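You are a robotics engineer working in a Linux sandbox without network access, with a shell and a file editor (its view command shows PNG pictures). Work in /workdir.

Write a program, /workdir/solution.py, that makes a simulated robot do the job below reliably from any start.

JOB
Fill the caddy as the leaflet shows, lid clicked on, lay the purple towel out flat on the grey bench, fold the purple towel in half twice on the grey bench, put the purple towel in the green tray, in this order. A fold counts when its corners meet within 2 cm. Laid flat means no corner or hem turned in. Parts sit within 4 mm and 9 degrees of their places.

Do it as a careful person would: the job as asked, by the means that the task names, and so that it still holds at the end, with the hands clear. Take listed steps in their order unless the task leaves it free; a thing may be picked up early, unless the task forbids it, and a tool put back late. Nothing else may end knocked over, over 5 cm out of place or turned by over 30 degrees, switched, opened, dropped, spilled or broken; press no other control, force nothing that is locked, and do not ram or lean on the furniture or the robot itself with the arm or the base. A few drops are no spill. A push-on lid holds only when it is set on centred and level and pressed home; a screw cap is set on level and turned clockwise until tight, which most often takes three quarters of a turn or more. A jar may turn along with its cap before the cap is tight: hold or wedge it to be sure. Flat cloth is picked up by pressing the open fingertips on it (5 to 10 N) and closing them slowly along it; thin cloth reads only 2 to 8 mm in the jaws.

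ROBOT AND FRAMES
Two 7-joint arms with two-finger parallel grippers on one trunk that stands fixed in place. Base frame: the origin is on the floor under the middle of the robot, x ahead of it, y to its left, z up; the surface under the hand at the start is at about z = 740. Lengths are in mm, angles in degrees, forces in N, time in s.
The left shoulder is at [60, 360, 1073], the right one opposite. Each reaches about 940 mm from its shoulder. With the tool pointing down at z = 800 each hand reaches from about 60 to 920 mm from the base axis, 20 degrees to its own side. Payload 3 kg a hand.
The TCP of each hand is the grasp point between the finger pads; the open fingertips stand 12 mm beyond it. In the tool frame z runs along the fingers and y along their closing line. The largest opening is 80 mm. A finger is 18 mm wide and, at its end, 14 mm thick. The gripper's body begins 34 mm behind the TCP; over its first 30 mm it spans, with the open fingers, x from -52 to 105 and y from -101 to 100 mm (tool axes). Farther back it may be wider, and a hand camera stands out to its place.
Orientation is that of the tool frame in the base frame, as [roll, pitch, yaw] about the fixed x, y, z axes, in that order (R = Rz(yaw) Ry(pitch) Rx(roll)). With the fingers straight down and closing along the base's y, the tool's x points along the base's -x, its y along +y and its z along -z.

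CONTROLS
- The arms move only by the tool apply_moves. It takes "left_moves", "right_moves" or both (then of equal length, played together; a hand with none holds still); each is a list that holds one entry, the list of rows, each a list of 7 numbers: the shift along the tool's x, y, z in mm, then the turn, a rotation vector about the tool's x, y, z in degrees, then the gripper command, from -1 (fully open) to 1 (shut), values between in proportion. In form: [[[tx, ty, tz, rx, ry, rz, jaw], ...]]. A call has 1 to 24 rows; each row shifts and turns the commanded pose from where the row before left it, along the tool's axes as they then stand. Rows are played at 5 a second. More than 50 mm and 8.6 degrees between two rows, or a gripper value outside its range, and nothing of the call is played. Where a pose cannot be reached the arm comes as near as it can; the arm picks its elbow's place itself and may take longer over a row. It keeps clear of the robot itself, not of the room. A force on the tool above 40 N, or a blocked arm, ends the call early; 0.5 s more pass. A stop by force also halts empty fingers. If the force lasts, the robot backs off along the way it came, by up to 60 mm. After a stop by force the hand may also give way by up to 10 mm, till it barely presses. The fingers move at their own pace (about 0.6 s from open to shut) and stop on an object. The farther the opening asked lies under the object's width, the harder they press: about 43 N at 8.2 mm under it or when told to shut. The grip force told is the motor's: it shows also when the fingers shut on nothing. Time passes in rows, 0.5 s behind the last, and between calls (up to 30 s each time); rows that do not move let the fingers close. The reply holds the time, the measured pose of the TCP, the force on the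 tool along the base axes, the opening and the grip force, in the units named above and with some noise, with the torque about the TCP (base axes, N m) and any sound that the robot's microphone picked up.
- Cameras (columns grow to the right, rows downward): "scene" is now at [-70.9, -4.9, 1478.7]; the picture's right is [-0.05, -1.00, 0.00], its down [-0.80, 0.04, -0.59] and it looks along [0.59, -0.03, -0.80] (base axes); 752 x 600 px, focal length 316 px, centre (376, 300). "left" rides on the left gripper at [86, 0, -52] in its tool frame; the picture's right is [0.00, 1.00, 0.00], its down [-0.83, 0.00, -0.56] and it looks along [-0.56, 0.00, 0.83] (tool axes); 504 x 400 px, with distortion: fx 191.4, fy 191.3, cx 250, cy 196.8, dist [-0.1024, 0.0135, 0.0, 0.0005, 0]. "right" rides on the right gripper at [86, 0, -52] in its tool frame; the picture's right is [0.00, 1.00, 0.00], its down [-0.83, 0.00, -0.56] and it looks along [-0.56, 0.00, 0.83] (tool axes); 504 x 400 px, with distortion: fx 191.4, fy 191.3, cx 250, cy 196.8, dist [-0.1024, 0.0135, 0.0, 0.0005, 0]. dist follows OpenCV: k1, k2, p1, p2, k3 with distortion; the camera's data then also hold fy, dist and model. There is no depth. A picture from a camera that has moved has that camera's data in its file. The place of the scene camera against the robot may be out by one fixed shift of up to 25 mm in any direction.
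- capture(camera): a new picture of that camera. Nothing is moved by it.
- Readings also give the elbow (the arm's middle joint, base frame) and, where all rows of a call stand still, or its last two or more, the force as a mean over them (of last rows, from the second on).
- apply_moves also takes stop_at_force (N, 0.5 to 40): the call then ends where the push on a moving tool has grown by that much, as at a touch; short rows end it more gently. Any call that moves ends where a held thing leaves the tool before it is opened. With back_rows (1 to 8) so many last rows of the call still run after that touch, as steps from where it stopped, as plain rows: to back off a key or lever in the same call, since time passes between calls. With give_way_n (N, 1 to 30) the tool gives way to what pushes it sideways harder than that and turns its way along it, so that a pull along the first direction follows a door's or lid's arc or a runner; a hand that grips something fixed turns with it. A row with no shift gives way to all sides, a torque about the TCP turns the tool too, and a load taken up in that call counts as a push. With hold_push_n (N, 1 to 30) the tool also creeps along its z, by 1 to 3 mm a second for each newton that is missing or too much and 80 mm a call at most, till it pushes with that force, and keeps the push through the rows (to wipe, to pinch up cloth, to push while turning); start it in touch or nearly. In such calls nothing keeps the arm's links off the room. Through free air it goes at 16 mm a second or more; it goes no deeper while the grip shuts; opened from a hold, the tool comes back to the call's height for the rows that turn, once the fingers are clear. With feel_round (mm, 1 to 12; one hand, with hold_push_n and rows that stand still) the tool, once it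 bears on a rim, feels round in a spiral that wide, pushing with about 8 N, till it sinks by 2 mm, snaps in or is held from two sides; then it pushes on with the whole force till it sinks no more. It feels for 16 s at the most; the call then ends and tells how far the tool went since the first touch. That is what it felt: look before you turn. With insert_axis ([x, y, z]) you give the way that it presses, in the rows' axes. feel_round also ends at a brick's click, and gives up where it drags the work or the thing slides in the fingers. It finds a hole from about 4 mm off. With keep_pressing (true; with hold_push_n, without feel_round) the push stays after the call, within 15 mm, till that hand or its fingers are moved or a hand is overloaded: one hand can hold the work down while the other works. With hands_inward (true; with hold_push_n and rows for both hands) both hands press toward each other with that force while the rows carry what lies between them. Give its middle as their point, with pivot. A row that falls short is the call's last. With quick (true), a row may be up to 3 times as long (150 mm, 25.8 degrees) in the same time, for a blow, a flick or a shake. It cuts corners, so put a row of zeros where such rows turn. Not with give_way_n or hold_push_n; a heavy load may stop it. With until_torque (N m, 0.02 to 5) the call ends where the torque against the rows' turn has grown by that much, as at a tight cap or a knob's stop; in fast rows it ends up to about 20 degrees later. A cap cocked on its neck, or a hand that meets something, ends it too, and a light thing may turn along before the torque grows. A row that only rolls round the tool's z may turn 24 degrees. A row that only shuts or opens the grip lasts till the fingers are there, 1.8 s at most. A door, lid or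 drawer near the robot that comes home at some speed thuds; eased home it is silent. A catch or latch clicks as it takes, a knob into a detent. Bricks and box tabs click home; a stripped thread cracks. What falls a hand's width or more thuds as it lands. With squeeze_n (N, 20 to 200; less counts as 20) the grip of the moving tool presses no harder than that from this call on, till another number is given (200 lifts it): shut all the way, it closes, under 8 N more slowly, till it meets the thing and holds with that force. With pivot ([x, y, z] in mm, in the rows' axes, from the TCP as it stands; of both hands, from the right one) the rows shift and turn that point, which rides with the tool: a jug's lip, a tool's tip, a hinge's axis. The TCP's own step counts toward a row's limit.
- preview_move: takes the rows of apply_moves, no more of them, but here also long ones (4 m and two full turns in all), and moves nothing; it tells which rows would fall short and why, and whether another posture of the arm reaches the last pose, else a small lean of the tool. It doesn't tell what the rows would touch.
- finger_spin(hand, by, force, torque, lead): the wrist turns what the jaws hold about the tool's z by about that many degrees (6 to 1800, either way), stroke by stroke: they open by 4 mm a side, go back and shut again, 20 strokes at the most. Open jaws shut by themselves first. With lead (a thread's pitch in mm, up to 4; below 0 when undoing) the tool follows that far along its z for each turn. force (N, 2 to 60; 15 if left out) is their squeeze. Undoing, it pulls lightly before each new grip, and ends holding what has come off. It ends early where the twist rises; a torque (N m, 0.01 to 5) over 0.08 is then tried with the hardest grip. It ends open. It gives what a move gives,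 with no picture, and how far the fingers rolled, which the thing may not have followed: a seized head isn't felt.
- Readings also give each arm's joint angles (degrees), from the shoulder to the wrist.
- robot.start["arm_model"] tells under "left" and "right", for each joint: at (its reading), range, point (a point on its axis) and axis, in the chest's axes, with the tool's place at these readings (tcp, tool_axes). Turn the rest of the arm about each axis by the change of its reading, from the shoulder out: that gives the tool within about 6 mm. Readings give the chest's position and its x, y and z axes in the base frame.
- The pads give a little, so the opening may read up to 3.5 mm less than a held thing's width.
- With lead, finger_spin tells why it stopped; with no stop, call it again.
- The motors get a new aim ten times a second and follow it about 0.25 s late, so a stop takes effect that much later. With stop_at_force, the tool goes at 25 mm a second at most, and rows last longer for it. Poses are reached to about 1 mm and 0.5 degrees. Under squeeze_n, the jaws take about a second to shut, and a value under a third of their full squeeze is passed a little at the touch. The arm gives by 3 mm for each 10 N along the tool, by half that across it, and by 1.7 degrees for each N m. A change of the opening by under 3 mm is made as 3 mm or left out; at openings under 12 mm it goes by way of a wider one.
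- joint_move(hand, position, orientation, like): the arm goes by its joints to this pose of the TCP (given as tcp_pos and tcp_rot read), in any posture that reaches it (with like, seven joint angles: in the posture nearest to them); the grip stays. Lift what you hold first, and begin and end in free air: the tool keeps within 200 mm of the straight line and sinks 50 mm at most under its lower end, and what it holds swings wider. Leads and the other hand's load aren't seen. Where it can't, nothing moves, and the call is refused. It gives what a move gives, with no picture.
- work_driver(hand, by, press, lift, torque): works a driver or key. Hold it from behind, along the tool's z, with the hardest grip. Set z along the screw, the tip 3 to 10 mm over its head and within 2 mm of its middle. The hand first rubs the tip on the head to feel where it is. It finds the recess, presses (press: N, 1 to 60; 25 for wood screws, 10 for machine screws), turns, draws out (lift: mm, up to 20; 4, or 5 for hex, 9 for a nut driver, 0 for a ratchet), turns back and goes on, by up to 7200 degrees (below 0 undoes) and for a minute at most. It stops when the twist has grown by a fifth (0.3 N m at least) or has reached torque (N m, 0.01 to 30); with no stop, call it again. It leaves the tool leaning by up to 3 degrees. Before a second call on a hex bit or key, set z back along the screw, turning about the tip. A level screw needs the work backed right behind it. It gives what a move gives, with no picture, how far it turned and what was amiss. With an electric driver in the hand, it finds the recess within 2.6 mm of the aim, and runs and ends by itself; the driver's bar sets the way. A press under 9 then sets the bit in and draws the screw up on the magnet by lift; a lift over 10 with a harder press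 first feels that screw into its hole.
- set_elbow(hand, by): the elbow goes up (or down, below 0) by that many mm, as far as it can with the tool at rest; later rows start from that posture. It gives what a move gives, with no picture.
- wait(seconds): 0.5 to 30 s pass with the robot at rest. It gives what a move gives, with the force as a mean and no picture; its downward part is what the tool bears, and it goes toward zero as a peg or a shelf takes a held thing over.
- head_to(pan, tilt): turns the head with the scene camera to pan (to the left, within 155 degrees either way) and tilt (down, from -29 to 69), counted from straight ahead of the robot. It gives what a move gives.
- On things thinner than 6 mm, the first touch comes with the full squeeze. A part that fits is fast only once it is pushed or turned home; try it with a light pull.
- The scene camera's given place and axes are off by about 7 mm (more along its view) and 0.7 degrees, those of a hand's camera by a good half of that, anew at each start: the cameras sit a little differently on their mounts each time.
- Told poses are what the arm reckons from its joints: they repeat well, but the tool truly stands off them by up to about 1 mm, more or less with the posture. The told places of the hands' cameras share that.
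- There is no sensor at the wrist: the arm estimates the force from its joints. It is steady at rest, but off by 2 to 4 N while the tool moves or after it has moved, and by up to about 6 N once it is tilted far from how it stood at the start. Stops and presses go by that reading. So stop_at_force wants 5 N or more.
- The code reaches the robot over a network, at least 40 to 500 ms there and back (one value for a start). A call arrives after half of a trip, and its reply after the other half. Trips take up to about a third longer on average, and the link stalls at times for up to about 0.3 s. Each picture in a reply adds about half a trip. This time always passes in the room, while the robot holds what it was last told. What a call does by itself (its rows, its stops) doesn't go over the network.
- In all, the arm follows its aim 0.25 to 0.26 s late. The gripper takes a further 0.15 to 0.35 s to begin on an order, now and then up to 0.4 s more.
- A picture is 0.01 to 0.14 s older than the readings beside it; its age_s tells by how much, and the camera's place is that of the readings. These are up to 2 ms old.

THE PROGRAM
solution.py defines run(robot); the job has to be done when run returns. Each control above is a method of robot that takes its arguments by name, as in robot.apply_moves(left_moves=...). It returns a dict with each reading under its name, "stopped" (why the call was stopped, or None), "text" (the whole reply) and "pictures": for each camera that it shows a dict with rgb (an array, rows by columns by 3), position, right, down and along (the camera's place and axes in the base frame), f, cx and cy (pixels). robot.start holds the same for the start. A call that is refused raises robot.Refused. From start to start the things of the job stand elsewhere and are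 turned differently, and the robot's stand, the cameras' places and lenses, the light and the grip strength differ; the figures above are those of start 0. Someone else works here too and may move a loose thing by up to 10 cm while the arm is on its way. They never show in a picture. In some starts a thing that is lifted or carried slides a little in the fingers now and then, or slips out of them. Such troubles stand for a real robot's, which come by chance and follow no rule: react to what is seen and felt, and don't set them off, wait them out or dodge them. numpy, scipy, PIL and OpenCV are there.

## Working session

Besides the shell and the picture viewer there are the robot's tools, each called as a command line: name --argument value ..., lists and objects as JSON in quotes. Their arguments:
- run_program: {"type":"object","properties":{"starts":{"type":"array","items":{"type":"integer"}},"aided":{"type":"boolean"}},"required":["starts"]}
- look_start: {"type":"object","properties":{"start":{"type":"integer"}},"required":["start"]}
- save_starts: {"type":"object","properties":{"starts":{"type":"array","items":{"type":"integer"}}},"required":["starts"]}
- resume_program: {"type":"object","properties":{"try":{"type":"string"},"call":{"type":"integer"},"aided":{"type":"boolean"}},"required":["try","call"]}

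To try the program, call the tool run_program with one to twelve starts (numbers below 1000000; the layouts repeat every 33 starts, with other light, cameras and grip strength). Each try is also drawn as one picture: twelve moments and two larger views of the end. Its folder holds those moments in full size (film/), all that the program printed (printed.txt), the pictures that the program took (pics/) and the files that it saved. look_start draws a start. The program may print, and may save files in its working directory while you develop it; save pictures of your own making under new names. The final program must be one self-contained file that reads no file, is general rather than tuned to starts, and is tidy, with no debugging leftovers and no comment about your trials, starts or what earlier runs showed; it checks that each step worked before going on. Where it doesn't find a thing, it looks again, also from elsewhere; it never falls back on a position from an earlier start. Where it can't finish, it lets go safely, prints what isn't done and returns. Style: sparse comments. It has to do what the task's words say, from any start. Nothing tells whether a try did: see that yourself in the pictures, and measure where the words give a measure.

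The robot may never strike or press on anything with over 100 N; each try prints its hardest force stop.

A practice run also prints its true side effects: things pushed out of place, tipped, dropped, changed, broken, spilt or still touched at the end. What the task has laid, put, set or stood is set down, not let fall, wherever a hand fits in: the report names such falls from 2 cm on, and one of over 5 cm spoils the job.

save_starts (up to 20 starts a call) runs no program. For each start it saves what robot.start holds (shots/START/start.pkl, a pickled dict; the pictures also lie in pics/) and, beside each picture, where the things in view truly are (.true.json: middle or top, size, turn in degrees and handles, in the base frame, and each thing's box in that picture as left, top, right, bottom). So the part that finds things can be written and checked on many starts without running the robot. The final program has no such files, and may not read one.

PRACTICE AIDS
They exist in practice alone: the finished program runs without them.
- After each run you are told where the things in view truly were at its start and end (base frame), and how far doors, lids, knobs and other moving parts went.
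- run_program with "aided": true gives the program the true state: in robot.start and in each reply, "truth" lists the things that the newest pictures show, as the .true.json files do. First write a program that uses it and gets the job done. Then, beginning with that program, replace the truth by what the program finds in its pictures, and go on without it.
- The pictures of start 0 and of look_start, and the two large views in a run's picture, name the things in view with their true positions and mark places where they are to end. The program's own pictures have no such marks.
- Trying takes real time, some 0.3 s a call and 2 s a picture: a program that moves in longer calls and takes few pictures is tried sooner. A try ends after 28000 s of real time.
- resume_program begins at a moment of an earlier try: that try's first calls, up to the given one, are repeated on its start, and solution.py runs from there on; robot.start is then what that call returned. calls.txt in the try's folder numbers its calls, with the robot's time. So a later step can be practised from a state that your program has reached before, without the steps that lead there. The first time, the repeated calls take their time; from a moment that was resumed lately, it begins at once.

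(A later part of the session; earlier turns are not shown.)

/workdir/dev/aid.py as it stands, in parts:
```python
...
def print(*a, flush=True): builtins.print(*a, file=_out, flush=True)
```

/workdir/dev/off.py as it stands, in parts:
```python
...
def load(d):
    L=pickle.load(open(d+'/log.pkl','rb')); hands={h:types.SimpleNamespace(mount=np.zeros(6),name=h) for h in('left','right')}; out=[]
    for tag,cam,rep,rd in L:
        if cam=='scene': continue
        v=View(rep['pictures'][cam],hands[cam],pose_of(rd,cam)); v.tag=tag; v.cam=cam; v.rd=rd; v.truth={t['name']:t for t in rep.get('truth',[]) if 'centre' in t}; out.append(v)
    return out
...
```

```bash
cd /workdir; cat dev/aid.py dev/c1.py dev/off.py dev/sh2.py dev/cal1.py dev/col2.py
```

```text
# ---- dev aids
import time, pickle
T0 = time.time()
LOG = []
TAG = ['']
_call = Rig.call
SKIP = ('t:', 'left_', 'right_', 'chest', 'head pan', 'taken', 'hardest', 'stops so')
def _traced(self, control, **kw):
    try:
        r = _call(self, control, **kw)
    except Exception as e:
        print('   REFUSED', control, e, flush=True); raise
    self.n = getattr(self, 'n', 0) + 1
    if control == 'capture':
        LOG.append((TAG[0], kw['camera'], dict(r), {k: v for k, v in self.state.items() if k not in ('pictures', 'arm_model')}))
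        return r
    if not VERBOSE[0]: return r
    hs = [h for h in ('left', 'right') if h + '_moves' in kw or kw.get('hand') == h]
    opts = {k: v for k, v in kw.items() if not k.endswith('_moves') and k not in ('hand', 'position', 'orientation', 'like')}
    s = self.state
    print('#%d' % self.n, TAG[0], control[:5], opts or '', 't=%.1f' % s['t'], 'STOP' if r.get('stopped') else '',
          *['| %s p%s f%s gap %.1f gf %.0f q%s e%d' % (h[0], s[h + '_tcp_pos'], [round(x) for x in s[h + '_wrist_force']], s[h + '_finger_gap'], s[h + '_grasp_force'], [round(x) for x in s[h + '_joint angles']], s[h + '_elbow'][1]) for h in hs], 'real %.0f' % (time.time() - T0), flush=True)
    for l in r['text'].split('\n'):
        if l.strip() and not l.startswith(SKIP) and 'joints allow' not in l: print('   !', l.split('; the commanded')[0][:400], flush=True)
    return r
VERBOSE = [True]
Rig.call = _traced
def tag(t): TAG[0] = t
def truth(r, name):
    for t in r.get('truth', []):
        if t['name'] == name and ('centre' in t or 'box' in t): return t
def save_log(name='log.pkl'): pickle.dump(LOG, open(name, 'wb'))
_init = Rig.__init__
def _resume_init(self, robot):
    if 'left_tcp_pos' not in robot.start or 'arm_model' not in robot.start:
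        st = dict(robot.wait(seconds=0.5)); st['arm_model'] = pickle.loads(bytes.fromhex(ARM_MODEL)); robot.start = st
    _init(self, robot)
Rig.__init__ = _resume_init
ARM_MODEL = '80027d71002858040000006c65667471017d7102285802000000617471035d71042847403cb5c28f5c28f647403e1eb851eb851f473fe6b851eb851eb847405560000000000047bfd33333333333334740501147ae147ae147403d70a3d70a3d7165580500000072616e676571055d7106285d71072847c064800000000000474064800000000000655d71082847c058c00000000000474058c00000000000655d71092847c064800000000000474064800000000000655d710a28474018000000000000474065c00000000000655d710b2847c064800000000000474064800000000000655d710c2847c040800000000000474066600000000000655d710d2847c06a20000000000047405dc0000000000065655805000000706f696e74710e5d710f285d71102847404e000000000000474076800000000000470000000000000000655d71112847404e000000000000474076800000000000470000000000000000655d711228474068e33333333333474071bccccccccccd47407114cccccccccd655d71132847407053333333333347406f13333333333347406cfccccccccccd655d7114284740828e666666666647404e8ccccccccccd47406189999999999a655d7115284740828e666666666647404e8ccccccccccd47406189999999999a655d711628474084f4cccccccccd47403199999999999a474040c00000000000656558040000006178697371175d7118285d71192847000000000000000047000000000000000047bff0000000000000655d711a28473fdebedfa43fe5c9473fec10624dd2f1aa470000000000000000655d711b2847bfdc2a9930be0ded473fcedc5d6388659547bfebae147ae147ae655d711c28473fdf58e219652bd4473febe5c91d14e3bd47bf79652bd3c36113655d711d2847bfe91d14e3bcd35b473fdc6a7ef9db22d1473fdbac710cb295ea655d711e28473fdf79a6b50b0f28473febdcc63f14120647bf56f0068db8bac7655d711f2847bf4d7dbf487fcb92473f6205bc01a36e2f473ff000000000000065655806000000736c6964657371205d7121288989898989898965580300000074637071225d712328474084f5999999999a4740314ccccccccccd47c050a00000000000655809000000746f6f6c5f6178657371245d7125285d71262847bff0000000000000473f33a92a3055326147bf4d7dbf487fcb92655d712728473f33a92a30553261473ff000000000000047bf6205bc01a36e2f655d712828473f4d7dbf487fcb9247bf6205bc01a36e2f47bff00000000000006565755805000000726967687471297d712a2868035d712b2847bfe6b851eb851eb847c03635c28f5c28f6473fc0a3d70a3d70a44740618fae147ae148473faeb851eb851eb847404edeb851eb851f47bfe33333333333336568055d712c285d712d2847c064800000000000474064800000000000655d712e2847c058c00000000000474058c00000000000655d712f2847c064800000000000474064800000000000655d713028474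018000000000000474065c00000000000655d71312847c064800000000000474064800000000000655d71322847c040800000000000474066600000000000655d71332847c06a20000000000047405dc000000000006565680e5d7134285d71352847404e00000000000047c076800000000000470000000000000000655d71362847404e00000000000047c076800000000000470000000000000000655d71372847c04dc0000000000047c076680000000000474072480000000000655d713828474030e6666666666647c07674cccccccccd4740743b3333333333655d713928474078a1999999999a47c076b3333333333347406ad00000000000655d713a28474078a1999999999a47c076b3333333333347406ad00000000000655d713b2847407e21999999999a47c076c3333333333347405ad9999999999a656568175d713c285d713d28470000000000000000470000000000000000473ff0000000000000655d713e28473f8999999999999a473fefff2e48e8a71e470000000000000000655d713f2847bfd832ca57a786c2473f73404ea4a8c155473feda027525460aa655d714028473f85182a9930be0e473fefff2e48e8a71e47bf4d7dbf487fcb92655d714128473fec2de00d1b717647bf8374bc6a7ef9db47bfde52bd3c361134655d714228473f85e9e1b089a027473fefff2e48e8a71e470000000000000000655d71432847bf33a92a3055326147000000000000000047bff0000000000000656568205d714428898989898989896568225d71452847407e21999999999a47c076c3333333333347401d99999999999a6568245d7146285d71472847bff0000000000000473f33a92a30553261473f33a92a30553261655d714828473f33a92a30553261473ff0000000000000470000000000000000655d71492847bf33a92a3055326147000000000000000047bff0000000000000656575752e'
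import os, re, builtins
START = int(re.search(r'start(\d+)', os.getcwd()).group(1)) if re.search(r'start(\d+)', os.getcwd()) else 0
_out = open('out.txt', 'w')
def print(*a, flush=True): builtins.print(*a, file=_out, flush=True)
NAMES = dict(jar='hand cream jar', lid='cream jar lid', block='sanding block', bottle='nail oil bottle', file='nail file', stick='cuticle stick', brush='dusting brush', pen='dotting pen')
TR = {}
def snap(hand, name):
    tag(name)
    r = hand.rig.call('capture', camera=hand.name)
    TR.update({t['name']: t for t in r['truth'] if 'centre' in t})
    return {t['name']: t for t in r['truth'] if 'centre' in t}
def true_pose(part):
    t = TR[NAMES[part.name]]
    return Pose([*t['centre'][:2], t['centre'][2] - part.height / 2 if part.name == 'block' else t['foot_top_z'][0]], yawed(t['yaw'] + 90))
def tell(part, what):
    t = TR[NAMES[part.name]]; P = RIG[0].right.pose; print('  TRUE', part.name, what, t['centre'], 'yaw', t['yaw'], 'tilt', t['tilt'], t['foot_top_z'], 'inhand', P.inv()(t['centre']).round(1))
RIG = []
def above(room, hand, point, R, d):
    pose = Pose(point + d * UP - R @ CAMERA, R)
    return pose.at_height(max(pose.p[2], room.headroom(pose, pose, gripper_points(hand.opening), 15)))
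def cost_of(room, pose, opening, but):
    c = room.clearance(pose(gripper_points(opening)), but)
    facing = wrap(heading(np.cross(pose.R[:, 1], UP)) - 45) + 45
    return np.inf if c < 3 else 15 - min(c, 15) + 0.02 * abs(facing)
def choose(room, hand, part, caddy):
    plans = []
    for pitch in (0, 12, 22, 32, 42, -15, -30):
        for yaw, shift, width in part.grasps:
            g = Grasp(part, yaw, shift, width, pitch)
            c = g.cost + cost_of(room, part.pose * g.tool, g.opening, [part.name])
            if c < np.inf: plans.append((c, g))
    plans.sort(key=lambda p: p[0]); done = []
    for c, g in plans:
        if done and c > min(d[0] for d in done) or len(done) > 5: break
        pick = part.pose * g.tool
        if room.posture_for(hand, [pick.shifted(60 * UP), pick]) is None: continue
        puts = [caddy * Pose(part.seat, yawed(t)) * g.tool for t in part.turns]
        costs = [cost_of(room, p, g.opening, [part.name, 'jar' if part.name == 'lid' else '']) + 0.02 * norm(pick.offset_to(p)[3:]) for p in puts]
        for i in np.argsort(costs)[:3]:
            if costs[i] < np.inf and room.posture_for(hand, [puts[i].shifted(50 * UP), puts[i]]) is not None:
                done.append((c + costs[i], g, puts[i])); break
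    return min(done, key=lambda d: d[0]) if done else None
def run(robot):
    rig = Rig(robot); L, R = rig.left, rig.right; room = Room(rig); parts = caddy_parts(); RIG.append(rig); rnd = np.random.default_rng(START)
    try:
        TR.update({t['name']: t for t in robot.start['truth'] if 'centre' in t})
        room.things['unknown'] = [Prism(cuboid(300, 700, 0, 865) + [500, 0, 0])]
        room.travel(L, Pose([450, 300, 1000], down(0)))
        room.travel(R, Pose([440, -320, 1000], down(0))); snap(R, 'survey')
        c = np.array(TR['wooden caddy']['centre'][:2]); caddy = Pose(vec(c, CADDY_TOP)); room.wall = c[1] - 290
        room.travel(R, Pose([c[0] - 170, c[1], 960], down(0, 10))); snap(R, 'survey2')
        del room.things['unknown']
        room.floors = {'board': Prism(caddy(cuboid(165, 120, -36, -28) + [-105, 0, 0])), 'caddy': Prism(caddy(cuboid(50, 105, -28, 0)))}
        room.things['holder'] = [Prism(caddy(cuboid(15, 54, -28, -6) + [-241, -60, 0]))]
        room.things['bin'] = [Prism(caddy(cuboid(100, 300, -28, 30) + [190, 0, 0]))]
        for p in parts: p.pose = true_pose(p); room.things[p.name] = p.prisms()
        for dx, dy, z, yaw, pitch in [(32, 0, 890, 0, 0), (0, 20, 890, 80, 0), (0, -20, 890, -70, 0), (0, 0, 890, 0, 20)]:
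            room.travel(R, Pose([c[0] + dx, c[1] + dy, z], down(yaw, pitch))); snap(R, 'cal')
        for part in parts:
            if part.name in ('stick',):
                for x, dy, z, yaw, pitch in [(385, -60, 930, 0, 20), (400, 40, 900, -50, 10), (420, -130, 900, 40, 10)]:
                    room.travel(R, Pose([c[0] - 558 + x, c[1] + dy, z], down(yaw, pitch))); snap(R, 'pins')
            tag(part.name); n = part.name
            part.pose = true_pose(part); t0 = time.time()
            plan = choose(room, R, part, caddy)
            if plan is None: print('NO PLAN', n); continue
            cost, g, put = plan; pick = part.pose * g.tool
            print('PLAN', n, '%.1f' % cost, 'pick', turn_of(pick.R @ down(0).T).round(), 'put', turn_of(put.R @ down(0).T).round(), 'took %.1f' % (time.time() - t0))
            room.travel(R, above(room, R, part.pose([0, 0, part.height]), pick.R, 100)); snap(R, n + ' above'); tell(part, 'above')
            part.pose = true_pose(part); pick = part.pose * g.tool; room.things[n] = part.prisms()
            hover = pick.shifted(UP * (part.height - part.grip + 15))
            R.jaws(g.opening); room.travel(R, hover, [pick], but=[n], margin=12); R.settle(hover); snap(R, n + ' hover'); tell(part, 'hover')
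            if norm(true_pose(part).p - part.pose.p) > 3: print('MOVED', n)
            R.move(pick, stop_at_force=8); R.settle(pick)
            R.jaws(*[0 if n != 'block' else g.width - (8 if g.width > 60 else 5)] * 2); snap(R, n + ' gripped'); tell(part, 'gripped')
            del room.things[n]
            load = g.tool.inv()(part.points)
            R.move(pick.shifted(UP * 32), mm=16); snap(R, n + ' lifted'); tell(part, 'lifted')
            off = vec(3 * toward(rnd.uniform(0, 360)), 0); print('  OFF', off.round(1))
            over = put.shifted(UP * (max(part.depth, 0) + (12 if n == 'lid' else 6)) + off)
            r = room.travel(R, over, [put], load=load, margin=12, mm=30)
            if r['stopped']:
                print('LOST', n); R.jaws(60); room.travel(R, Pose([c[0] - 60, c[1], 930], down(0))); snap(R, n + ' lost'); tell(part, 'lost'); continue
            R.settle(over); snap(R, n + ' over'); tell(part, 'over')
            r = R.move(put.shifted(-2 * UP + off), mm=2.5, stop_at_force=6)
            print('  SUNK', n, (R.pose.p - put.p).round(1))
            if R.pose.p[2] - put.p[2] > 4:
                R.move(*[R.aim] * 4, hold_push_n=25 if n == 'lid' else 8, feel_round=6, insert_axis=(R.aim.R.T @ -UP).tolist()); R.aim = R.pose
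                print('  FELT', n, (R.pose.p - put.p).round(1))
            snap(R, n + ' down'); tell(part, 'down')
            R.move(R.aim.shifted(UP * 0.5)); R.jaws(g.opening, g.opening)
            R.move(R.aim.shifted(UP * (part.height - part.grip + 25)), mm=25); snap(R, n + ' left'); tell(part, 'left'); print('  CADDY', TR['wooden caddy']['centre'], TR['wooden caddy']['yaw'])
            part.pose = true_pose(part); room.things[n] = part.prisms()
        room.travel(R, Pose([c[0], c[1], 930], down(0))); snap(R, 'end')
    finally:
        save_log()
"""offline helpers"""
import glob,pickle,types,sys
src=''.join(open(f).read() for f in sorted(glob.glob('/workdir/src/*.py')))
open('/tmp/allsrc.py','w').write(src); sys.path.insert(0,'/tmp')
from allsrc import *
def pose_of(rd,h): return Pose(rd[h+'_tcp_pos'],Rotation.from_euler('xyz',rd[h+'_tcp_rot'],degrees=True).as_matrix())
def load(d):
    L=pickle.load(open(d+'/log.pkl','rb')); hands={h:types.SimpleNamespace(mount=np.zeros(6),name=h) for h in('left','right')}; out=[]
    for tag,cam,rep,rd in L:
        if cam=='scene': continue
        v=View(rep['pictures'][cam],hands[cam],pose_of(rd,cam)); v.tag=tag; v.cam=cam; v.rd=rd; v.truth={t['name']:t for t in rep.get('truth',[]) if 'centre' in t}; out.append(v)
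    return out
def start_views(s):
    st=pickle.load(open('/workdir/shots/%d/start.pkl'%s,'rb'))
    return [View(st['pictures'][h],types.SimpleNamespace(mount=np.zeros(6),name=h),pose_of(st,h)) for h in('left','right')]
TRUTH=pickle.load(open('/workdir/truth.pkl','rb'))
def runs(p): return sorted(glob.glob('/workdir/runs/%s*'%p),key=lambda s:int(s.split('start')[1]))
def bgr(v): return np.clip(v.rgb[...,::-1],0,255).astype(np.uint8).copy()
def tile(ims,cols,sc=1,name='/workdir/pics/a.png'):
    h=max(i.shape[0] for i in ims); w=max(i.shape[1] for i in ims)
    ims=[cv2.copyMakeBorder(i,0,h-i.shape[0],0,w-i.shape[1],0) for i in ims]
    while len(ims)%cols: ims.append(ims[0]*0)
    im=np.vstack([np.hstack(ims[i:i+cols]) for i in range(0,len(ims),cols)])
    cv2.imwrite(name,cv2.resize(im,None,fx=sc,fy=sc,interpolation=cv2.INTER_AREA if sc<1 else cv2.INTER_CUBIC))
np.set_printoptions(precision=1,suppress=True,linewidth=200)
from off import *
d=sys.argv[1]; V=load(glob.glob('/workdir/runs/%s'%d)[0]); tags=sys.argv[2].split(','); sc=float(sys.argv[3]); cols=int(sys.argv[4])
crop=[int(x) for x in sys.argv[5].split(',')] if len(sys.argv)>5 else [0,0,504,400]
ims=[]
for v in V:
    if any(t in v.tag for t in tags):
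        im=bgr(v)[crop[1]:crop[3],crop[0]:crop[2]]; im=cv2.resize(im,None,fx=sc,fy=sc,interpolation=cv2.INTER_CUBIC if sc>1 else cv2.INTER_AREA)
        cv2.putText(im,v.tag,(3,im.shape[0]-5),0,.5,(0,255,255),1); ims.append(im)
tile(ims,cols)
from off import *
from scipy.optimize import least_squares
def ring(r,n=24):
    a=np.arange(n)*2*np.pi/n; d=np.c_[np.cos(a),np.sin(a)]; return d*r,d
def frame(hx,hy,step=4):
    P,N=[],[]
    for s in(-1,1):
        for t in np.linspace(-hy+2,hy-2,max(2,int(2*hy/step))): P.append([s*hx,t]);N.append([s,0])
        for t in np.linspace(-hx+2,hx-2,max(1,int(2*hx/step))) if hx>4 else [0]: P.append([t,s*hy]);N.append([0,s])
    return np.array(P,float),np.array(N,float)
G0=np.array([[0,0,50,105],[-20,73,22.2,0],[-20,12,13.5,13.5],[-20,-60,13,36],[29,78,3.2,10.5],[29,30,4.5,0],[29,-16,5.7,0],[29,-72,13,0]],float)
def model(G):
    P,N=[],[]
    for g,g0 in zip(G,G0):
        if g0[3]: p,n=frame(g0[2],g0[3]); p=p*g[2:]/g0[2:]
        else: p,n=ring(g[2],max(10,int(g0[2]*1.5)))
        P.append(p+g[:2]);N.append(n)
    idx=np.concatenate([[i]*len(p) for i,p in enumerate(P)])
    P=np.vstack(P);N=np.vstack(N)
    return np.c_[P,np.zeros(len(P))],np.c_[N,np.zeros(len(P))],idx
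def search(v,px,nr,reach):
    t=np.arange(-reach,reach+.01,.5)
    tan=np.c_[-nr[:,1],nr[:,0]]
    prof=sum(v.sample(v.rgb,px[:,None]+nr[:,None]*t[None,:,None]+k*tan[:,None],cv2.BORDER_REPLICATE) for k in(-1,0,1))/3
    g=np.linalg.norm(prof[:,2:]-prof[:,:-2],axis=2); tt=t[1:-1]
    i=np.clip(np.argmax(g*np.exp(-(tt/reach)**2),1),1,len(tt)-2); k=np.arange(len(i))
    a,b,c=g[k,i-1],g[k,i],g[k,i+1]
    ok=(b>=a)&(b>=c)&(b>4)
    return tt[i]+.5*np.clip(.5*(a-c)/np.minimum(a-2*b+c,-1e-6),-1,1),b*ok
sets=[]
for d in runs('011')+runs('004'):
    s=int(d.split('start')[1]); V=[v for v in load(d) if v.cam=='right' and v.tool.p[0]>450 and v.tool.p[2]<990]
    sets.append((V,np.array(TRUTH[s]['wooden caddy']['centre'][:2])))
G=G0.copy(); X=np.zeros((len(sets),10))
for X_,(V,c) in zip(X,sets): X_[6:8]=c; X_[9]=776
def place(x): return Pose([x[6],x[7],x[9]],yawed(x[8]))
for it,reach in enumerate([9,6,4,3,2.5,2,2]):
    P,N,idx=model(G); obs=[]
    for k,(V,c) in enumerate(sets):
        W=place(X[k])
        for v in V:
            px=v.pixels(W(P),X[k,:6]); tg=v.pixels(W(P+.5*np.c_[-N[:,1],N[:,0],N[:,2]]),X[k,:6])-px; tg/=np.linalg.norm(tg,axis=1)[:,None]; nr=np.c_[tg[:,1],-tg[:,0]]
            off,st=search(v,px,nr,reach); ok=v.shows(W(P))&(st>0)
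            if reach>4: ok&=idx==0
            obs.append((k,v,ok,(px+nr*off[:,None])[ok],nr[ok]))
    def res(z,split=False):
        X=z[:len(sets)*10].reshape(-1,10); Gz=z[len(sets)*10:].reshape(-1,4); P=model(Gz)[0]
        r=[((v.pixels(place(X[k])(P[ok]),X[k,:6])-q)*n).sum(1) for k,v,ok,q,n in obs]
        if split: return r
        return np.concatenate(r+[(X[:,:3]/4*.3).ravel(),(X[:,3:6]/.4*.3).ravel(),(X[:,9]-776)*.6,(Gz[0,:2]-G0[0,:2])*50,(Gz-G0).ravel()*(.05 if reach<=4 else 50),(Gz[0,2:]-G0[0,2:])*10])
    r=least_squares(res,np.r_[X.ravel(),G.ravel()],loss='cauchy',f_scale=.5 if reach<4 else 1.5,max_nfev=8)
    X=r.x[:len(sets)*10].reshape(-1,10); G=r.x[len(sets)*10:].reshape(-1,4)
    print(reach,np.median(np.abs(r.fun)))
np.set_printoptions(precision=2)
print(X);print(G)
for (k,v,ok,q,n),e in zip(obs,res(r.x,True)): print(k,v.tool.p.round(),len(e),np.median(np.abs(e)).round(2),np.median(e[n[:,0]>.7]).round(2),np.median(e[n[:,0]<-.7]).round(2),np.median(e[n[:,1]>.7]).round(2),np.median(e[n[:,1]<-.7]).round(2))
pickle.dump(X,open('/tmp/X.pkl','wb'))
from off import *
def wb(self):
    p=self.rgb[:260:4,::4].reshape(-1,3)+1; lp=np.log(p); c=lp-lp.mean(1,keepdims=True)
    m=np.zeros(3)
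    for s in (.25,.12,.07):
        w=np.exp(-((c-m)**2).sum(1)/s**2)*(p.mean(1)>25); m=w@c/w.sum()
    return np.exp(-m).astype(np.float32)
if len(sys.argv)>1: View.white_balance=wb
exec(open('col.py').read().split('ims=[]')[0].replace('from off import *',''))
```

```bash
cd /workdir; cat dev/tw.py dev/e2.py dev/e3.py dev/e4.py; ls runs; ls runs/018_start1 runs/018_start1/pics | head -100; df -h /workdir
```

```text
def tw(rig, name, cam='scene'):
    tag(name)
    t = truth(rig.call('capture', camera=cam), 'purple towel')
    if t is None and cam == 'scene': return tw(rig, name, 'left')
    print('TOWEL', name, '#%d' % rig.n, t and (np.array(t['own_corners']).astype(int).tolist(), t['lies_open'], t['top_z']))
    return t
def own(t): return np.array(t['own_corners'])
def to(hand, goal, inward=0):
    q = hand.chain.posture(goal, inward)
    if q is None: print('no posture'); hand.move(goal)
    else: hand.swing(goal, q)
def close_on(rig, hands, force=7, n=12, pre=4, drift=None):
    ways = {}
    for h in hands:
        o = h.opening
        os_ = [o] * pre + list(np.linspace(o, 0, n + 1)[1:]) + [0, 0]
        d = np.zeros(3) if drift is None else drift[h]
        ways[h] = [(h.aim.shifted(h.aim.R[:, 0] * 0.1 * (i % 2) + d * (o - x) / o), x) for i, x in enumerate(os_)]
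    r = rig.move(ways, hold_push_n=force)
    if r['stopped']: rig.move({h: [(h.aim, 0)] * 2 for h in hands})
def look(rig, name, c, z=950, yaw=0):
    L = rig.left
    cam = np.array(c[:2]) + 0
    L.move(Pose(vec(cam + 55 * toward(yaw), z), down(yaw, 20)))
    t = tw(rig, name, 'left')
    v = View(LOG[-1][2]['pictures']['left'], L, L.pose)
    t['edge'] = v.on_level(outline(blobs(v.coloured(268, 22, 0.17), 200)[0]), 752)
    return t
def result(name, t, u, v):
    c = own(t)[:, :2]
    d = max(norm(a - b) for a in c for b in c)
    print('RESULT', name, np.round((c - c.mean(0)) @ np.array([u, v]).T).astype(int).tolist(), 'spread %.0f' % d, t['lies_open'], t['top_z'])
def flatten(rig, spread=False):
    L, R = rig.left, rig.right
    c = own(tw(rig, 'start'))[:, :2]
    e = unit(c[3] - c[2]); n = -across(e)
    pr, pl = c[2] + 20 * e + 25 * n, c[3] - 20 * e + 25 * n
    a = heading(e)
    gr, gl = Pose(vec(pr, 759), down(a)), Pose(vec(pl, 759), down(a - 180))
    rig.move({R: [gr.at_height(950)], L: [gl.at_height(950)]})
    rig.move({R: [(gr, 40)], L: [(gl, 40)]})
    close_on(rig, [R, L])
    mid = c.mean(0)[1] + 20
    def both(x, z, o=0): return (Pose([x, mid - 116, z], down(90)), o), (Pose([x, mid + 116, z], down(-90)), o)
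    def run(pts, **kw):
        w = [both(*p) for p in pts]
        rig.move({R: [s[0] for s in w], L: [s[1] for s in w]}, **kw)
    rig.move({R: [gr.at_height(820)], L: [gl.at_height(820)]}, mm=25)
    run([(450, 1075), (640, 1075)], mm=32)
    run([(600, 1035), (540, 990), (450, 895), (350, 790), (318, 760)], mm=22)
    if spread:
        run([(318, 757), (318, 757, 15), (318, 757, 30), (318, 757, 45), (318, 757, 55), (318, 757, 55), (318, 820, 55), (380, 920, 55)], mm=35)
    else:
        run([(318, 760, 40), (318, 760, 40), (318, 820, 40), (380, 920, 40)], mm=35)
    return own(tw(rig, 'flat'))[:, :2]
def fold1(rig, c, roll=0, bias=0):
    L, R = rig.left, rig.right
    u = unit(c[0] + c[1] - c[2] - c[3]); v = across(u); a = heading(v)
    pr, pl = (c[1] + c[2]) / 2 + 26 * v + bias * u, (c[0] + c[3]) / 2 - 26 * v + bias * u
    def run(pts, **kw):
        rig.move({h: [(Pose(vec(p + f * u, z), turn(vec(-v * r, 0)) @ down(y)), o) for f, z, r, o in pts] for h, p, y in ((R, pr, a), (L, pl, a - 180))}, **kw)
    run([(0, 850, 0, 50), (0, 759, 0, 50)])
    close_on(rig, [R, L])
    tw(rig, 'pinched1')
    run([(0, 800, 0, 0), (50, 928, 0, 0), (90, 928, 0, 0)], mm=28)
    tw(rig, 'hang1')
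    run([(50, 885, roll / 2, 0), (0, 845, roll, 0), (-70, 785, roll, 0), (-100, 764, roll, 0)], mm=20)
    run([(-100, 766, roll, 30), (-100, 766, roll, 30), (-115, 820, 0, 30), (-20, 930, 0, 30)], mm=35)
    R.move(Pose([430, pr[1] - 150, 1000], down(45)))
    return look(rig, 'fold1', c.mean(0) - 30 * u), u, v

def transfer(rig, t, w, kind, u, v, tray):
    """w points from the corners to the second spine"""
    L = rig.left; n = across(w); e = t['edge']
    mid = ((e @ n).max() + (e @ n).min()) / 2
    front = (e @ w)[np.abs(e @ n - mid) < 12].max()
    p = w * front + n * mid
    if kind == 'corner':
        w2 = unit(w * 137 - u * 160); p = e[np.argmax(e @ w2)]; w = w2; n = across(w)
    yaw = heading(n); yaw = wrap(yaw + 20, 180) - 20
    def P(f, z, r=0, o=0, p=p, w=w, yaw=yaw): return (Pose(vec(p + f * w, z), turn(vec(across(w) * r, 0)) @ down(yaw)), o)
    if kind in ('roll', 'corner'):
        r, o = 30, 60
        L.move(P(0, 860, r, o), P(-8, 800, r, o), P(-10, 774, r, o))
        L.move(P(-13, 772, r, 45), P(-13, 769, r - 3, 30), P(-11, 766, r - 6, 15), P(-9, 764, r - 8, 0), P(-9, 764, r - 8, 0), P(-9, 764, r - 8, 0)); r = 22; f0 = -9
    elif kind == 'roll2':
        r, o = 15, 70
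        L.move(P(-22, 860, r, o), P(-22, 768, r, o))
        close_on(rig, [L], force=6, n=14); f0 = -22
    else:
        r, o = 0, 70
        L.move(P(-25, 860, r, o), P(-25, 772, r, o))
        close_on(rig, [L], force=8, n=14); f0 = -25
    t = tw(rig, 'regrasp', 'left'); result('regrasp', t, u, v); print('GAP', L.gap)
    top = 960 if kind == 'corner' else 910
    L.move(P(f0, 800, r), P(f0 - 30, 850, r), P(f0 - 60, top, r), P(f0 - 60, top + 20, r), mm=25)
    tw(rig, 'hang3')
    c = np.array(tray['centre'][:2]); a = tray['yaw']
    a = min([a + 90 * k for k in range(-4, 5)], key=lambda x: abs(wrap(x - heading(w if kind != 'corner' else unit(w * 137 + across(w) * 160)))))
    turnby = wrap(a - heading(w if kind != 'corner' else unit(w * 137 + across(w) * 160)))
    w3 = toward(heading(w) + turnby); half = 100 if kind == 'corner' else 65
    def Q(f, z, r=0, o=0): return P(f + half, z, r, o, c, w3, yaw + turnby)
    k = 1.4 if kind == 'corner' else 1
    L.move(Q(-140 * k, top + 20, r), Q(-135 * k, top - 5, r))
    L.move(Q(-105 * k, top - 45 * k, r), Q(-65 * k, top - 80 * k, r), Q(-20, 797, r), Q(0, 778, r), mm=18)
    L.move(Q(0, 779, r, 45), Q(0, 779, r, 45), Q(15, 840, r / 2, 45), Q(0, 930, 0, 45), mm=30)
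    t = look(rig, 'tray', c); result('tray', t, toward(heading(u) + turnby), toward(heading(v) + turnby))
VARS = [dict(kind='two', o=80, roll=25, re='roll'), dict(kind='two', o=80, roll=25, re='vert'), dict(kind='two', o=60, roll=25, re='corner'), dict(kind='two', o=60, roll=25, re='roll2'),
        dict(kind='two', o=70, roll=0, re='vert'), dict(kind='two', o=70, roll=42, re='roll'), dict(kind='end', re='roll', push=1), dict(kind='end', re='roll2', push=0)]
def run(robot):
    rig = Rig(robot); L, R = rig.left, rig.right
    k = START // 33 - 1; V = VARS[k]; print('VAR', V)
    try:
        c = flatten(rig, spread=True)
        tray = [t for e in LOG for t in e[2].get('truth', []) if t['name'] == 'green tray' and 'centre' in t]
        t, u, v = fold1(rig, c, roll=15, bias=6)
        tray = truth(LOG[-1][2], 'green tray') and [t for e in LOG for t in e[2].get('truth', []) if t['name'] == 'green tray' and 'centre' in t][-1]
        c = own(t)[:, :2]
        a = heading(u)
        if V['kind'] == 'two':
            pr, pl = c.mean(0) - 130 * u - 8 * v, c.mean(0) - 28 * u - 8 * v
            def go(*pts, **kw):
                rig.move({h: [(Pose(vec(p + f * v, z), turn(vec(-u * r, 0)) @ down(y, -13)), o) for f, z, r, o in pts] for h, p, y in ((R, pr, a), (L, pl, a - 180))}, **kw)
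            L.move(Pose(vec(pl + 60 * u, 930), down(-90)), Pose(vec(pl + 60 * u, 930), down(a - 180, -13)))
            R.move(Pose(vec(pr - 30 * u, 930), down(a, -13)))
            go((0, 860, 0, V['o']), (0, 765, 0, V['o']))
            close_on(rig, [R, L], force=10, n=17)
            tw(rig, 'pinched2', 'left'); print('GAP', R.gap, L.gap)
            r = V['roll']
            go((0, 800, 0, 0), (-20, 905, 0, 0), (-50, 905, r, 0), mm=25)
            tw(rig, 'hang2')
            zf = 795 if r > 30 else 772
            go((-20, 865, r, 0), (20, 830, r, 0), (60, zf + 15, r, 0), (85, zf, r, 0), mm=18)
            tw(rig, 'down2')
            go((85, zf + 2, r, 45), (85, zf + 2, r, 45), (105, 840, r / 2, 45), (90, 920, 0, 45), mm=30)
            rig.move({R: [Pose([430, pr[1] - 250, 1000], down(30))], L: [Pose(vec(pl + 60 * u + 100 * v, 950), down(-90))]})
            w = v; where = c.mean(0) - 80 * u + 20 * v
        else:
            end = (c[1] + c[2]) / 2; o = 60
            p = end - 80 * u + v * (o / 2 - 8)
            def P(f, z, r=0, o=0): return (Pose(vec(p + f * v, z), turn(vec(u * r, 0)) @ down(a)), o)
            L.move(P(0, 850, 6, o), P(0, 761, 6, o))
            close_on(rig, [L], force=8, n=17, drift={L: vec(v * o / 2, 0)})
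            f0 = o / 2; f1 = 275 - 50 - (o / 2 - 8) - (11 if V['push'] else 22)
            L.move(P(f0, 790), P(f0 + 35, 835), P((f0 + f1) / 2 + 10, 850, 10), P(f1 - 25, 825, 20), P(f1, 790, 25), mm=20)
            tw(rig, 'down2')
            L.move(P(f1, 790, 25, 40), P(f1, 790, 25, 40), P(f1 + 5, 840, 10, 40), P(f1, 900, 0, 40), mm=25)
            w = -v; where = c.mean(0) - 80 * u + 70 * v
            if V['push']:
                t = look(rig, 'unpushed', where); result('unpushed', t, u, v); c2 = own(t)[:, :2]
                q = c2[3] - 14 * u
                def P(f, z): return (Pose(vec(q + (f + 14) * v, z), down(a)), 0)
                L.move(P(40, 830), P(40, 754.5)); L.move(P(0, 754.5), P(0, 754.5), P(25, 754.5), P(25, 850), mm=10)
        t = look(rig, 'fold2', where); result('fold2', t, u, v)
        transfer(rig, t, w, V['re'], u, v, tray)
    finally:
        save_log()
def run(robot):
    rig = Rig(robot); L, R = rig.left, rig.right
    VERBOSE[0] = False
    def pair(c, a, d, pitch, roll=0):
        v = vec(toward(a), 0); T = turn(v * roll)
        return Pose(c - v * d / 2, T @ down(a, pitch)), Pose(c + v * d / 2, T @ down(a - 180, pitch))
    c = np.array([430., 40, 880])
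    for a in (90, 135, 180, 45, 0):
        r, l = pair(c, a, 300, 0)
        rig.move({R: [r], L: [l]})
        for pitch in (0, -12, -22):
            for roll in (0, 30, -30):
                if roll and pitch != -22: continue
                r, l = pair(c, a, 260, pitch, roll); rig.move({R: [r], L: [l]})
                r, l = pair(c, a, 80, pitch, roll); rep = rig.move({R: [r], L: [l]}, mm=20)
                print(a, pitch, roll, 'dist %.0f' % norm(R.pose.p - L.pose.p), np.round(R.pose.offset_to(r)), np.round(L.pose.offset_to(l)), R.reading('elbow'), [x[:150] for x in rep['text'].split('\n') if x.strip() and not x.startswith(SKIP) and 'joints allow' not in x][:1])
                if norm(R.pose.offset_to(r)) + norm(L.pose.offset_to(l)) > 4 and not rep['stopped']: print('   aim kept?')
                r, l = pair(c, a, 260, pitch, 0); rig.move({R: [r], L: [l]})
                for h, g in ((R, r), (L, l)):
                    if norm(h.pose.offset_to(g)) > 4: h.aim = h.pose; h.move(g)
        if a == 180:
            r, l = pair(c, 90, 300, 0); rig.move({R: [pair(c, 135, 300, 0)[0], r], L: [pair(c, 135, 300, 0)[1], l]})
def run(robot):
    rig = Rig(robot); L, R = rig.left, rig.right
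    u, v = np.array([1., 0]), np.array([0., 1]); a = 0
    try:
        p = L.pose.p[:2]; L.opening = 0
        def P(f, z, r=0, o=0): return (Pose(vec(p + f * v, z), turn(vec(u * r, 0)) @ down(a)), o)
        f1 = 203 - 30 - 28
        L.move(P(0, 790), P(35, 835), P(f1 / 2 + 10, 850, 10), P(f1 - 25, 825, 20), P(f1, 790, 25), mm=20)
        tw(rig, 'down2', 'left')
        L.move(P(f1, 790, 25, 40), P(f1, 790, 25, 40), P(f1 + 5, 840, 10, 40), P(f1, 900, 0, 40), mm=25)
        where = np.array([410., 110])
        t = look(rig, 'fold2', where); result('fold2', t, u, v)
        for i, (force, back, by) in enumerate([(2, 25, 15), (4, 25, 15)]):
            c = own(t)[:, :2]
            q = c[2] - 25 * u - back * v
            def P(f, z): return (Pose(vec(q + f * v, z), down(0)), 0)
            L.move(P(0, 830), P(0, 778))
            L.move(*[L.aim.shifted([0.1 * (i % 2), 0, 0]) for i in range(10)], hold_push_n=force)
            g = L.aim
            L.move(g.shifted(vec(by * v, 0)), mm=2.5, hold_push_n=force)
            result('pressed', tw(rig, 'pressed%d' % i, 'left'), u, v)
            L.move(L.aim.at_height(830))
            t = look(rig, 'pulled%d' % i, where); result('pulled', t, u, v)
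    finally:
        save_log()
003_start1
004_start1
005_start13
006_start13
007_start13
008_start13
009_start13
010_start13
011_start0
011_start2
011_start3
011_start4
012_start112
012_start145
012_start178
012_start211
012_start244
012_start277
012_start46
012_start79
013_start46
014_start112
014_start145
014_start178
014_start211
014_start244
014_start277
014_start46
014_start79
015_start211
016_start15
017_start0
017_start12
017_start29
017_start4
018_start1
018_start17
018_start20
018_start27
018_start3
018_start32
018_start6
018_start9
runs/018_start1:
calls.txt
film
film.png
log.pkl
out.txt
pics
printed.txt
solution.py

runs/018_start1/pics:
000_left.json
000_left.png
000_right.json
000_right.png
000_scene.json
000_scene.png
003_right.json
003_right.png
006_right.json
006_right.png
008_right.json
008_right.png
011_right.json
011_right.png
014_right.json
014_right.png
016_right.json
016_right.png
019_right.json
019_right.png
024_right.json
024_right.png
031_right.json
031_right.png
034_right.json
034_right.png
037_right.json
037_right.png
041_right.json
041_right.png
045_right.json
045_right.png
048_right.json
048_right.png
055_right.json
055_right.png
058_right.json
058_right.png
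061_right.json
061_right.png
064_right.json
064_right.png
069_right.json
069_right.png
073_right.json
073_right.png
076_right.json
076_right.png
080_right.json
080_right.png
085_right.json
085_right.png
087_right.json
087_right.png
090_right.json
090_right.png
092_right.json
092_right.png
097_right.json
097_right.png
Filesystem      Size  Used Avail Use% Mounted on
/dev/vda        252G  2.6G   79G   4% /
```

View /workdir/start0/pics/000_scene.png

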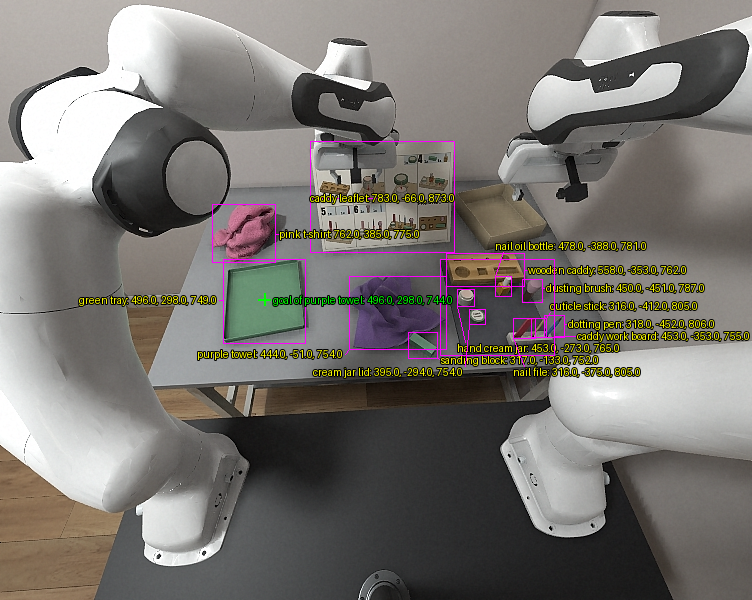

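```bash
cd /workdir/dev; python sh2.py 018_start1 survey,cal 1 3; cp ../pics/a.png ../pics/b.png; python sh2.py 018_start9 above,end,pins 0.8 4
```

```text
(no output)
```

View /workdir/pics/b.png

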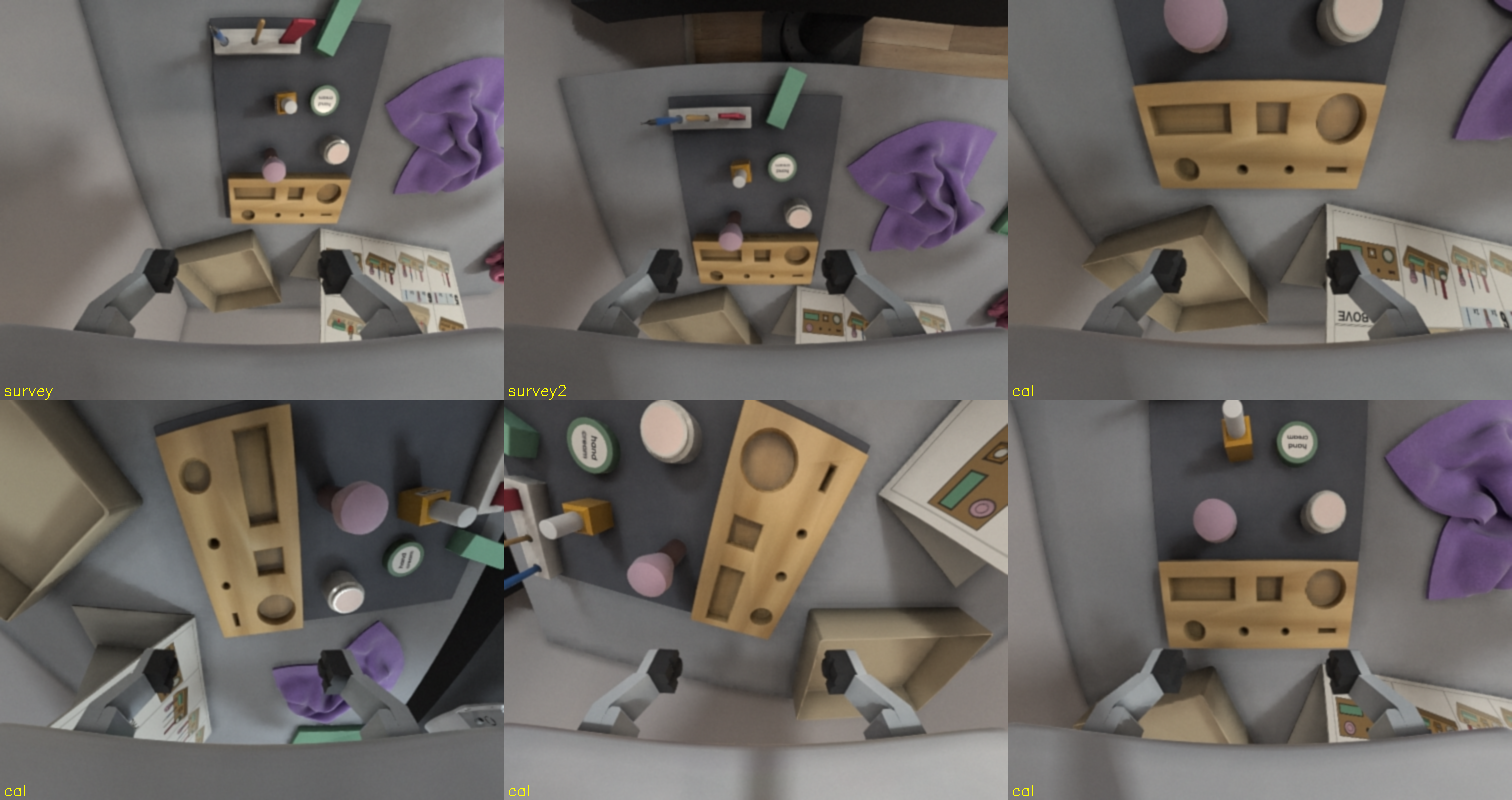

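View /workdir/pics/a.png

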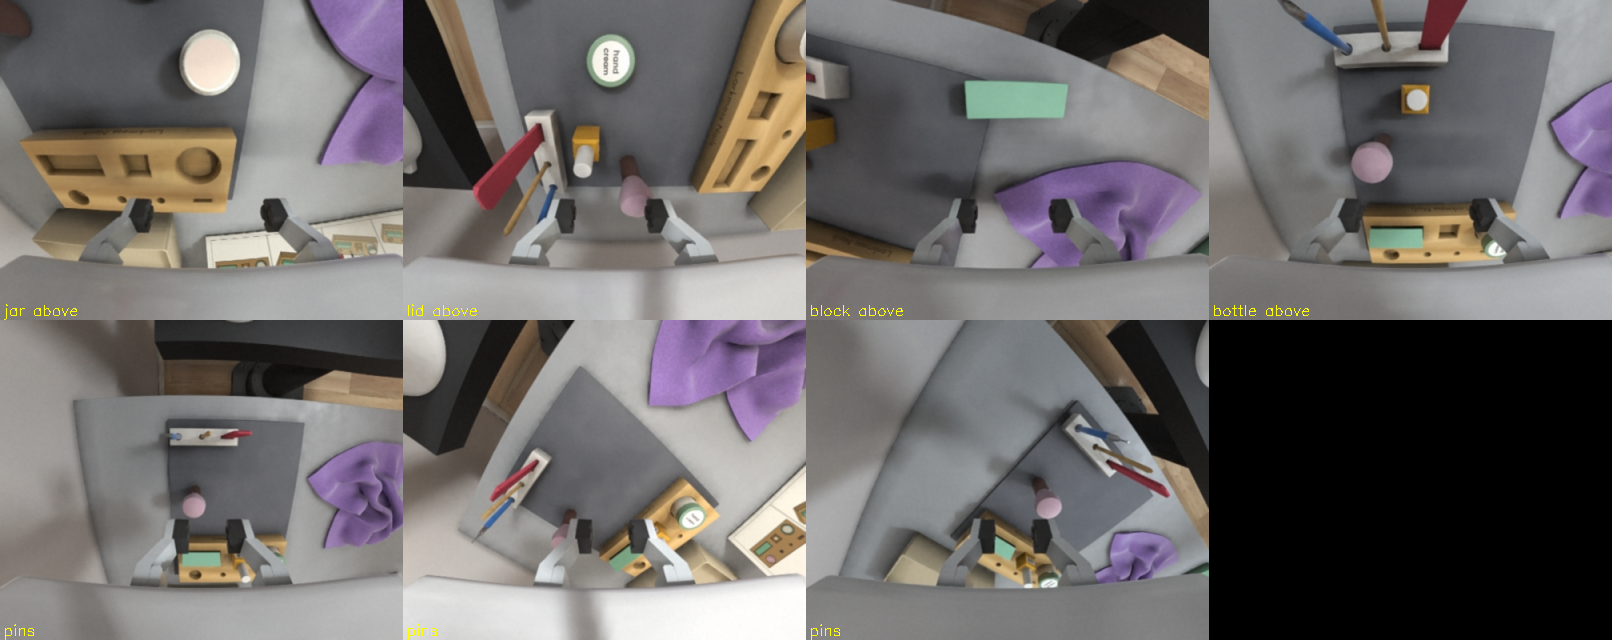

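```bash
cd /workdir; python - <<'E'
import pickle
T=pickle.load(open('truth.pkl','rb'))
for k,v in T[1].items(): print(k,{a:b for a,b in v.items() if a not in('box','name')})
E
cd dev; python sh2.py 018_start9 gripped,over 0.8 4
```

```text
hand cream jar {'centre': [460.0, -186.0, 765.0], 'size': [40.0, 40.0, 35.0], 'yaw': -140.0, 'tilt': 0, 'foot_top_z': [748.0, 783.0]}
nail oil bottle {'centre': [390.0, -272.0, 781.0], 'size': [25.0, 25.0, 66.0], 'yaw': 7.0, 'tilt': 0, 'foot_top_z': [748.0, 814.0]}
sanding block {'centre': [296.0, -214.0, 760.0], 'size': [70.0, 24.0, 24.0], 'yaw': -22.0, 'tilt': 0, 'foot_top_z': [748.0, 772.0]}
nail file {'centre': [316.0, -275.0, 805.0], 'size': [18.0, 4.0, 110.0], 'yaw': -90.0, 'tilt': 2, 'foot_top_z': [750.0, 860.0]}
cuticle stick {'centre': [317.0, -312.0, 805.0], 'size': [5.0, 5.0, 110.0], 'yaw': -90.0, 'tilt': 3, 'foot_top_z': [750.0, 860.0]}
dotting pen {'centre': [318.0, -352.0, 806.0], 'size': [8.0, 8.0, 111.0], 'yaw': -90.0, 'tilt': 0, 'foot_top_z': [750.0, 861.0]}
dusting brush {'centre': [474.0, -287.0, 787.0], 'size': [34.0, 34.0, 78.0], 'yaw': 163.0, 'tilt': 0, 'foot_top_z': [748.0, 826.0]}
cream jar lid {'centre': [388.0, -213.0, 754.0], 'size': [42.0, 42.0, 12.0], 'yaw': -90.0, 'tilt': 0, 'foot_top_z': [748.0, 760.0]}
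purple towel {'centre': [444.0, 48.0, 754.0], 'corners': [[325.0, 146.0, 743.0], [390.0, -109.0, 743.0], [557.0, -28.0, 746.0], [489.0, 153.0, 758.0]], 'top_z': 782.0, 'own_corners': [[460.0, 60.0, 743.0], [557.0, -28.0, 746.0], [390.0, -109.0, 743.0], [325.0, 146.0, 743.0]], 'lies_open': 0.48}
grey bench_top {'top': [648.0, 52.0, 740.0], 'size': [1190.0, 790.0], 'yaw': -90.0}
green tray_top {'top': [421.0, 373.0, 744.0], 'size': [204.0, 244.0], 'yaw': -103.0}
wooden caddy {'centre': [558.0, -253.0, 762.0], 'size': [210.0, 100.0, 28.0], 'yaw': -90.0, 'tilt': 0, 'foot_top_z': [748.0, 776.0]}
caddy work board {'centre': [453.0, -253.0, 755.0], 'size': [240.0, 330.0, 30.0], 'yaw': -90.0, 'tilt': 0, 'foot_top_z': [740.0, 770.0]}
caddy leaflet {'centre': [795.0, 15.0, 873.0], 'size': [420.0, 193.0, 265.0], 'yaw': -105.0, 'tilt': 0, 'foot_top_z': [740.0, 1005.0]}
green tray {'centre': [421.0, 373.0, 749.0], 'size': [210.0, 250.0, 18.0], 'yaw': -103.0, 'tilt': 0, 'foot_top_z': [740.0, 758.0]}
laundry bin {'centre': [801.0, -373.0, 770.0], 'size': [210.0, 240.0, 60.0], 'yaw': -70.0, 'tilt': 0, 'foot_top_z': [740.0, 800.0]}
```

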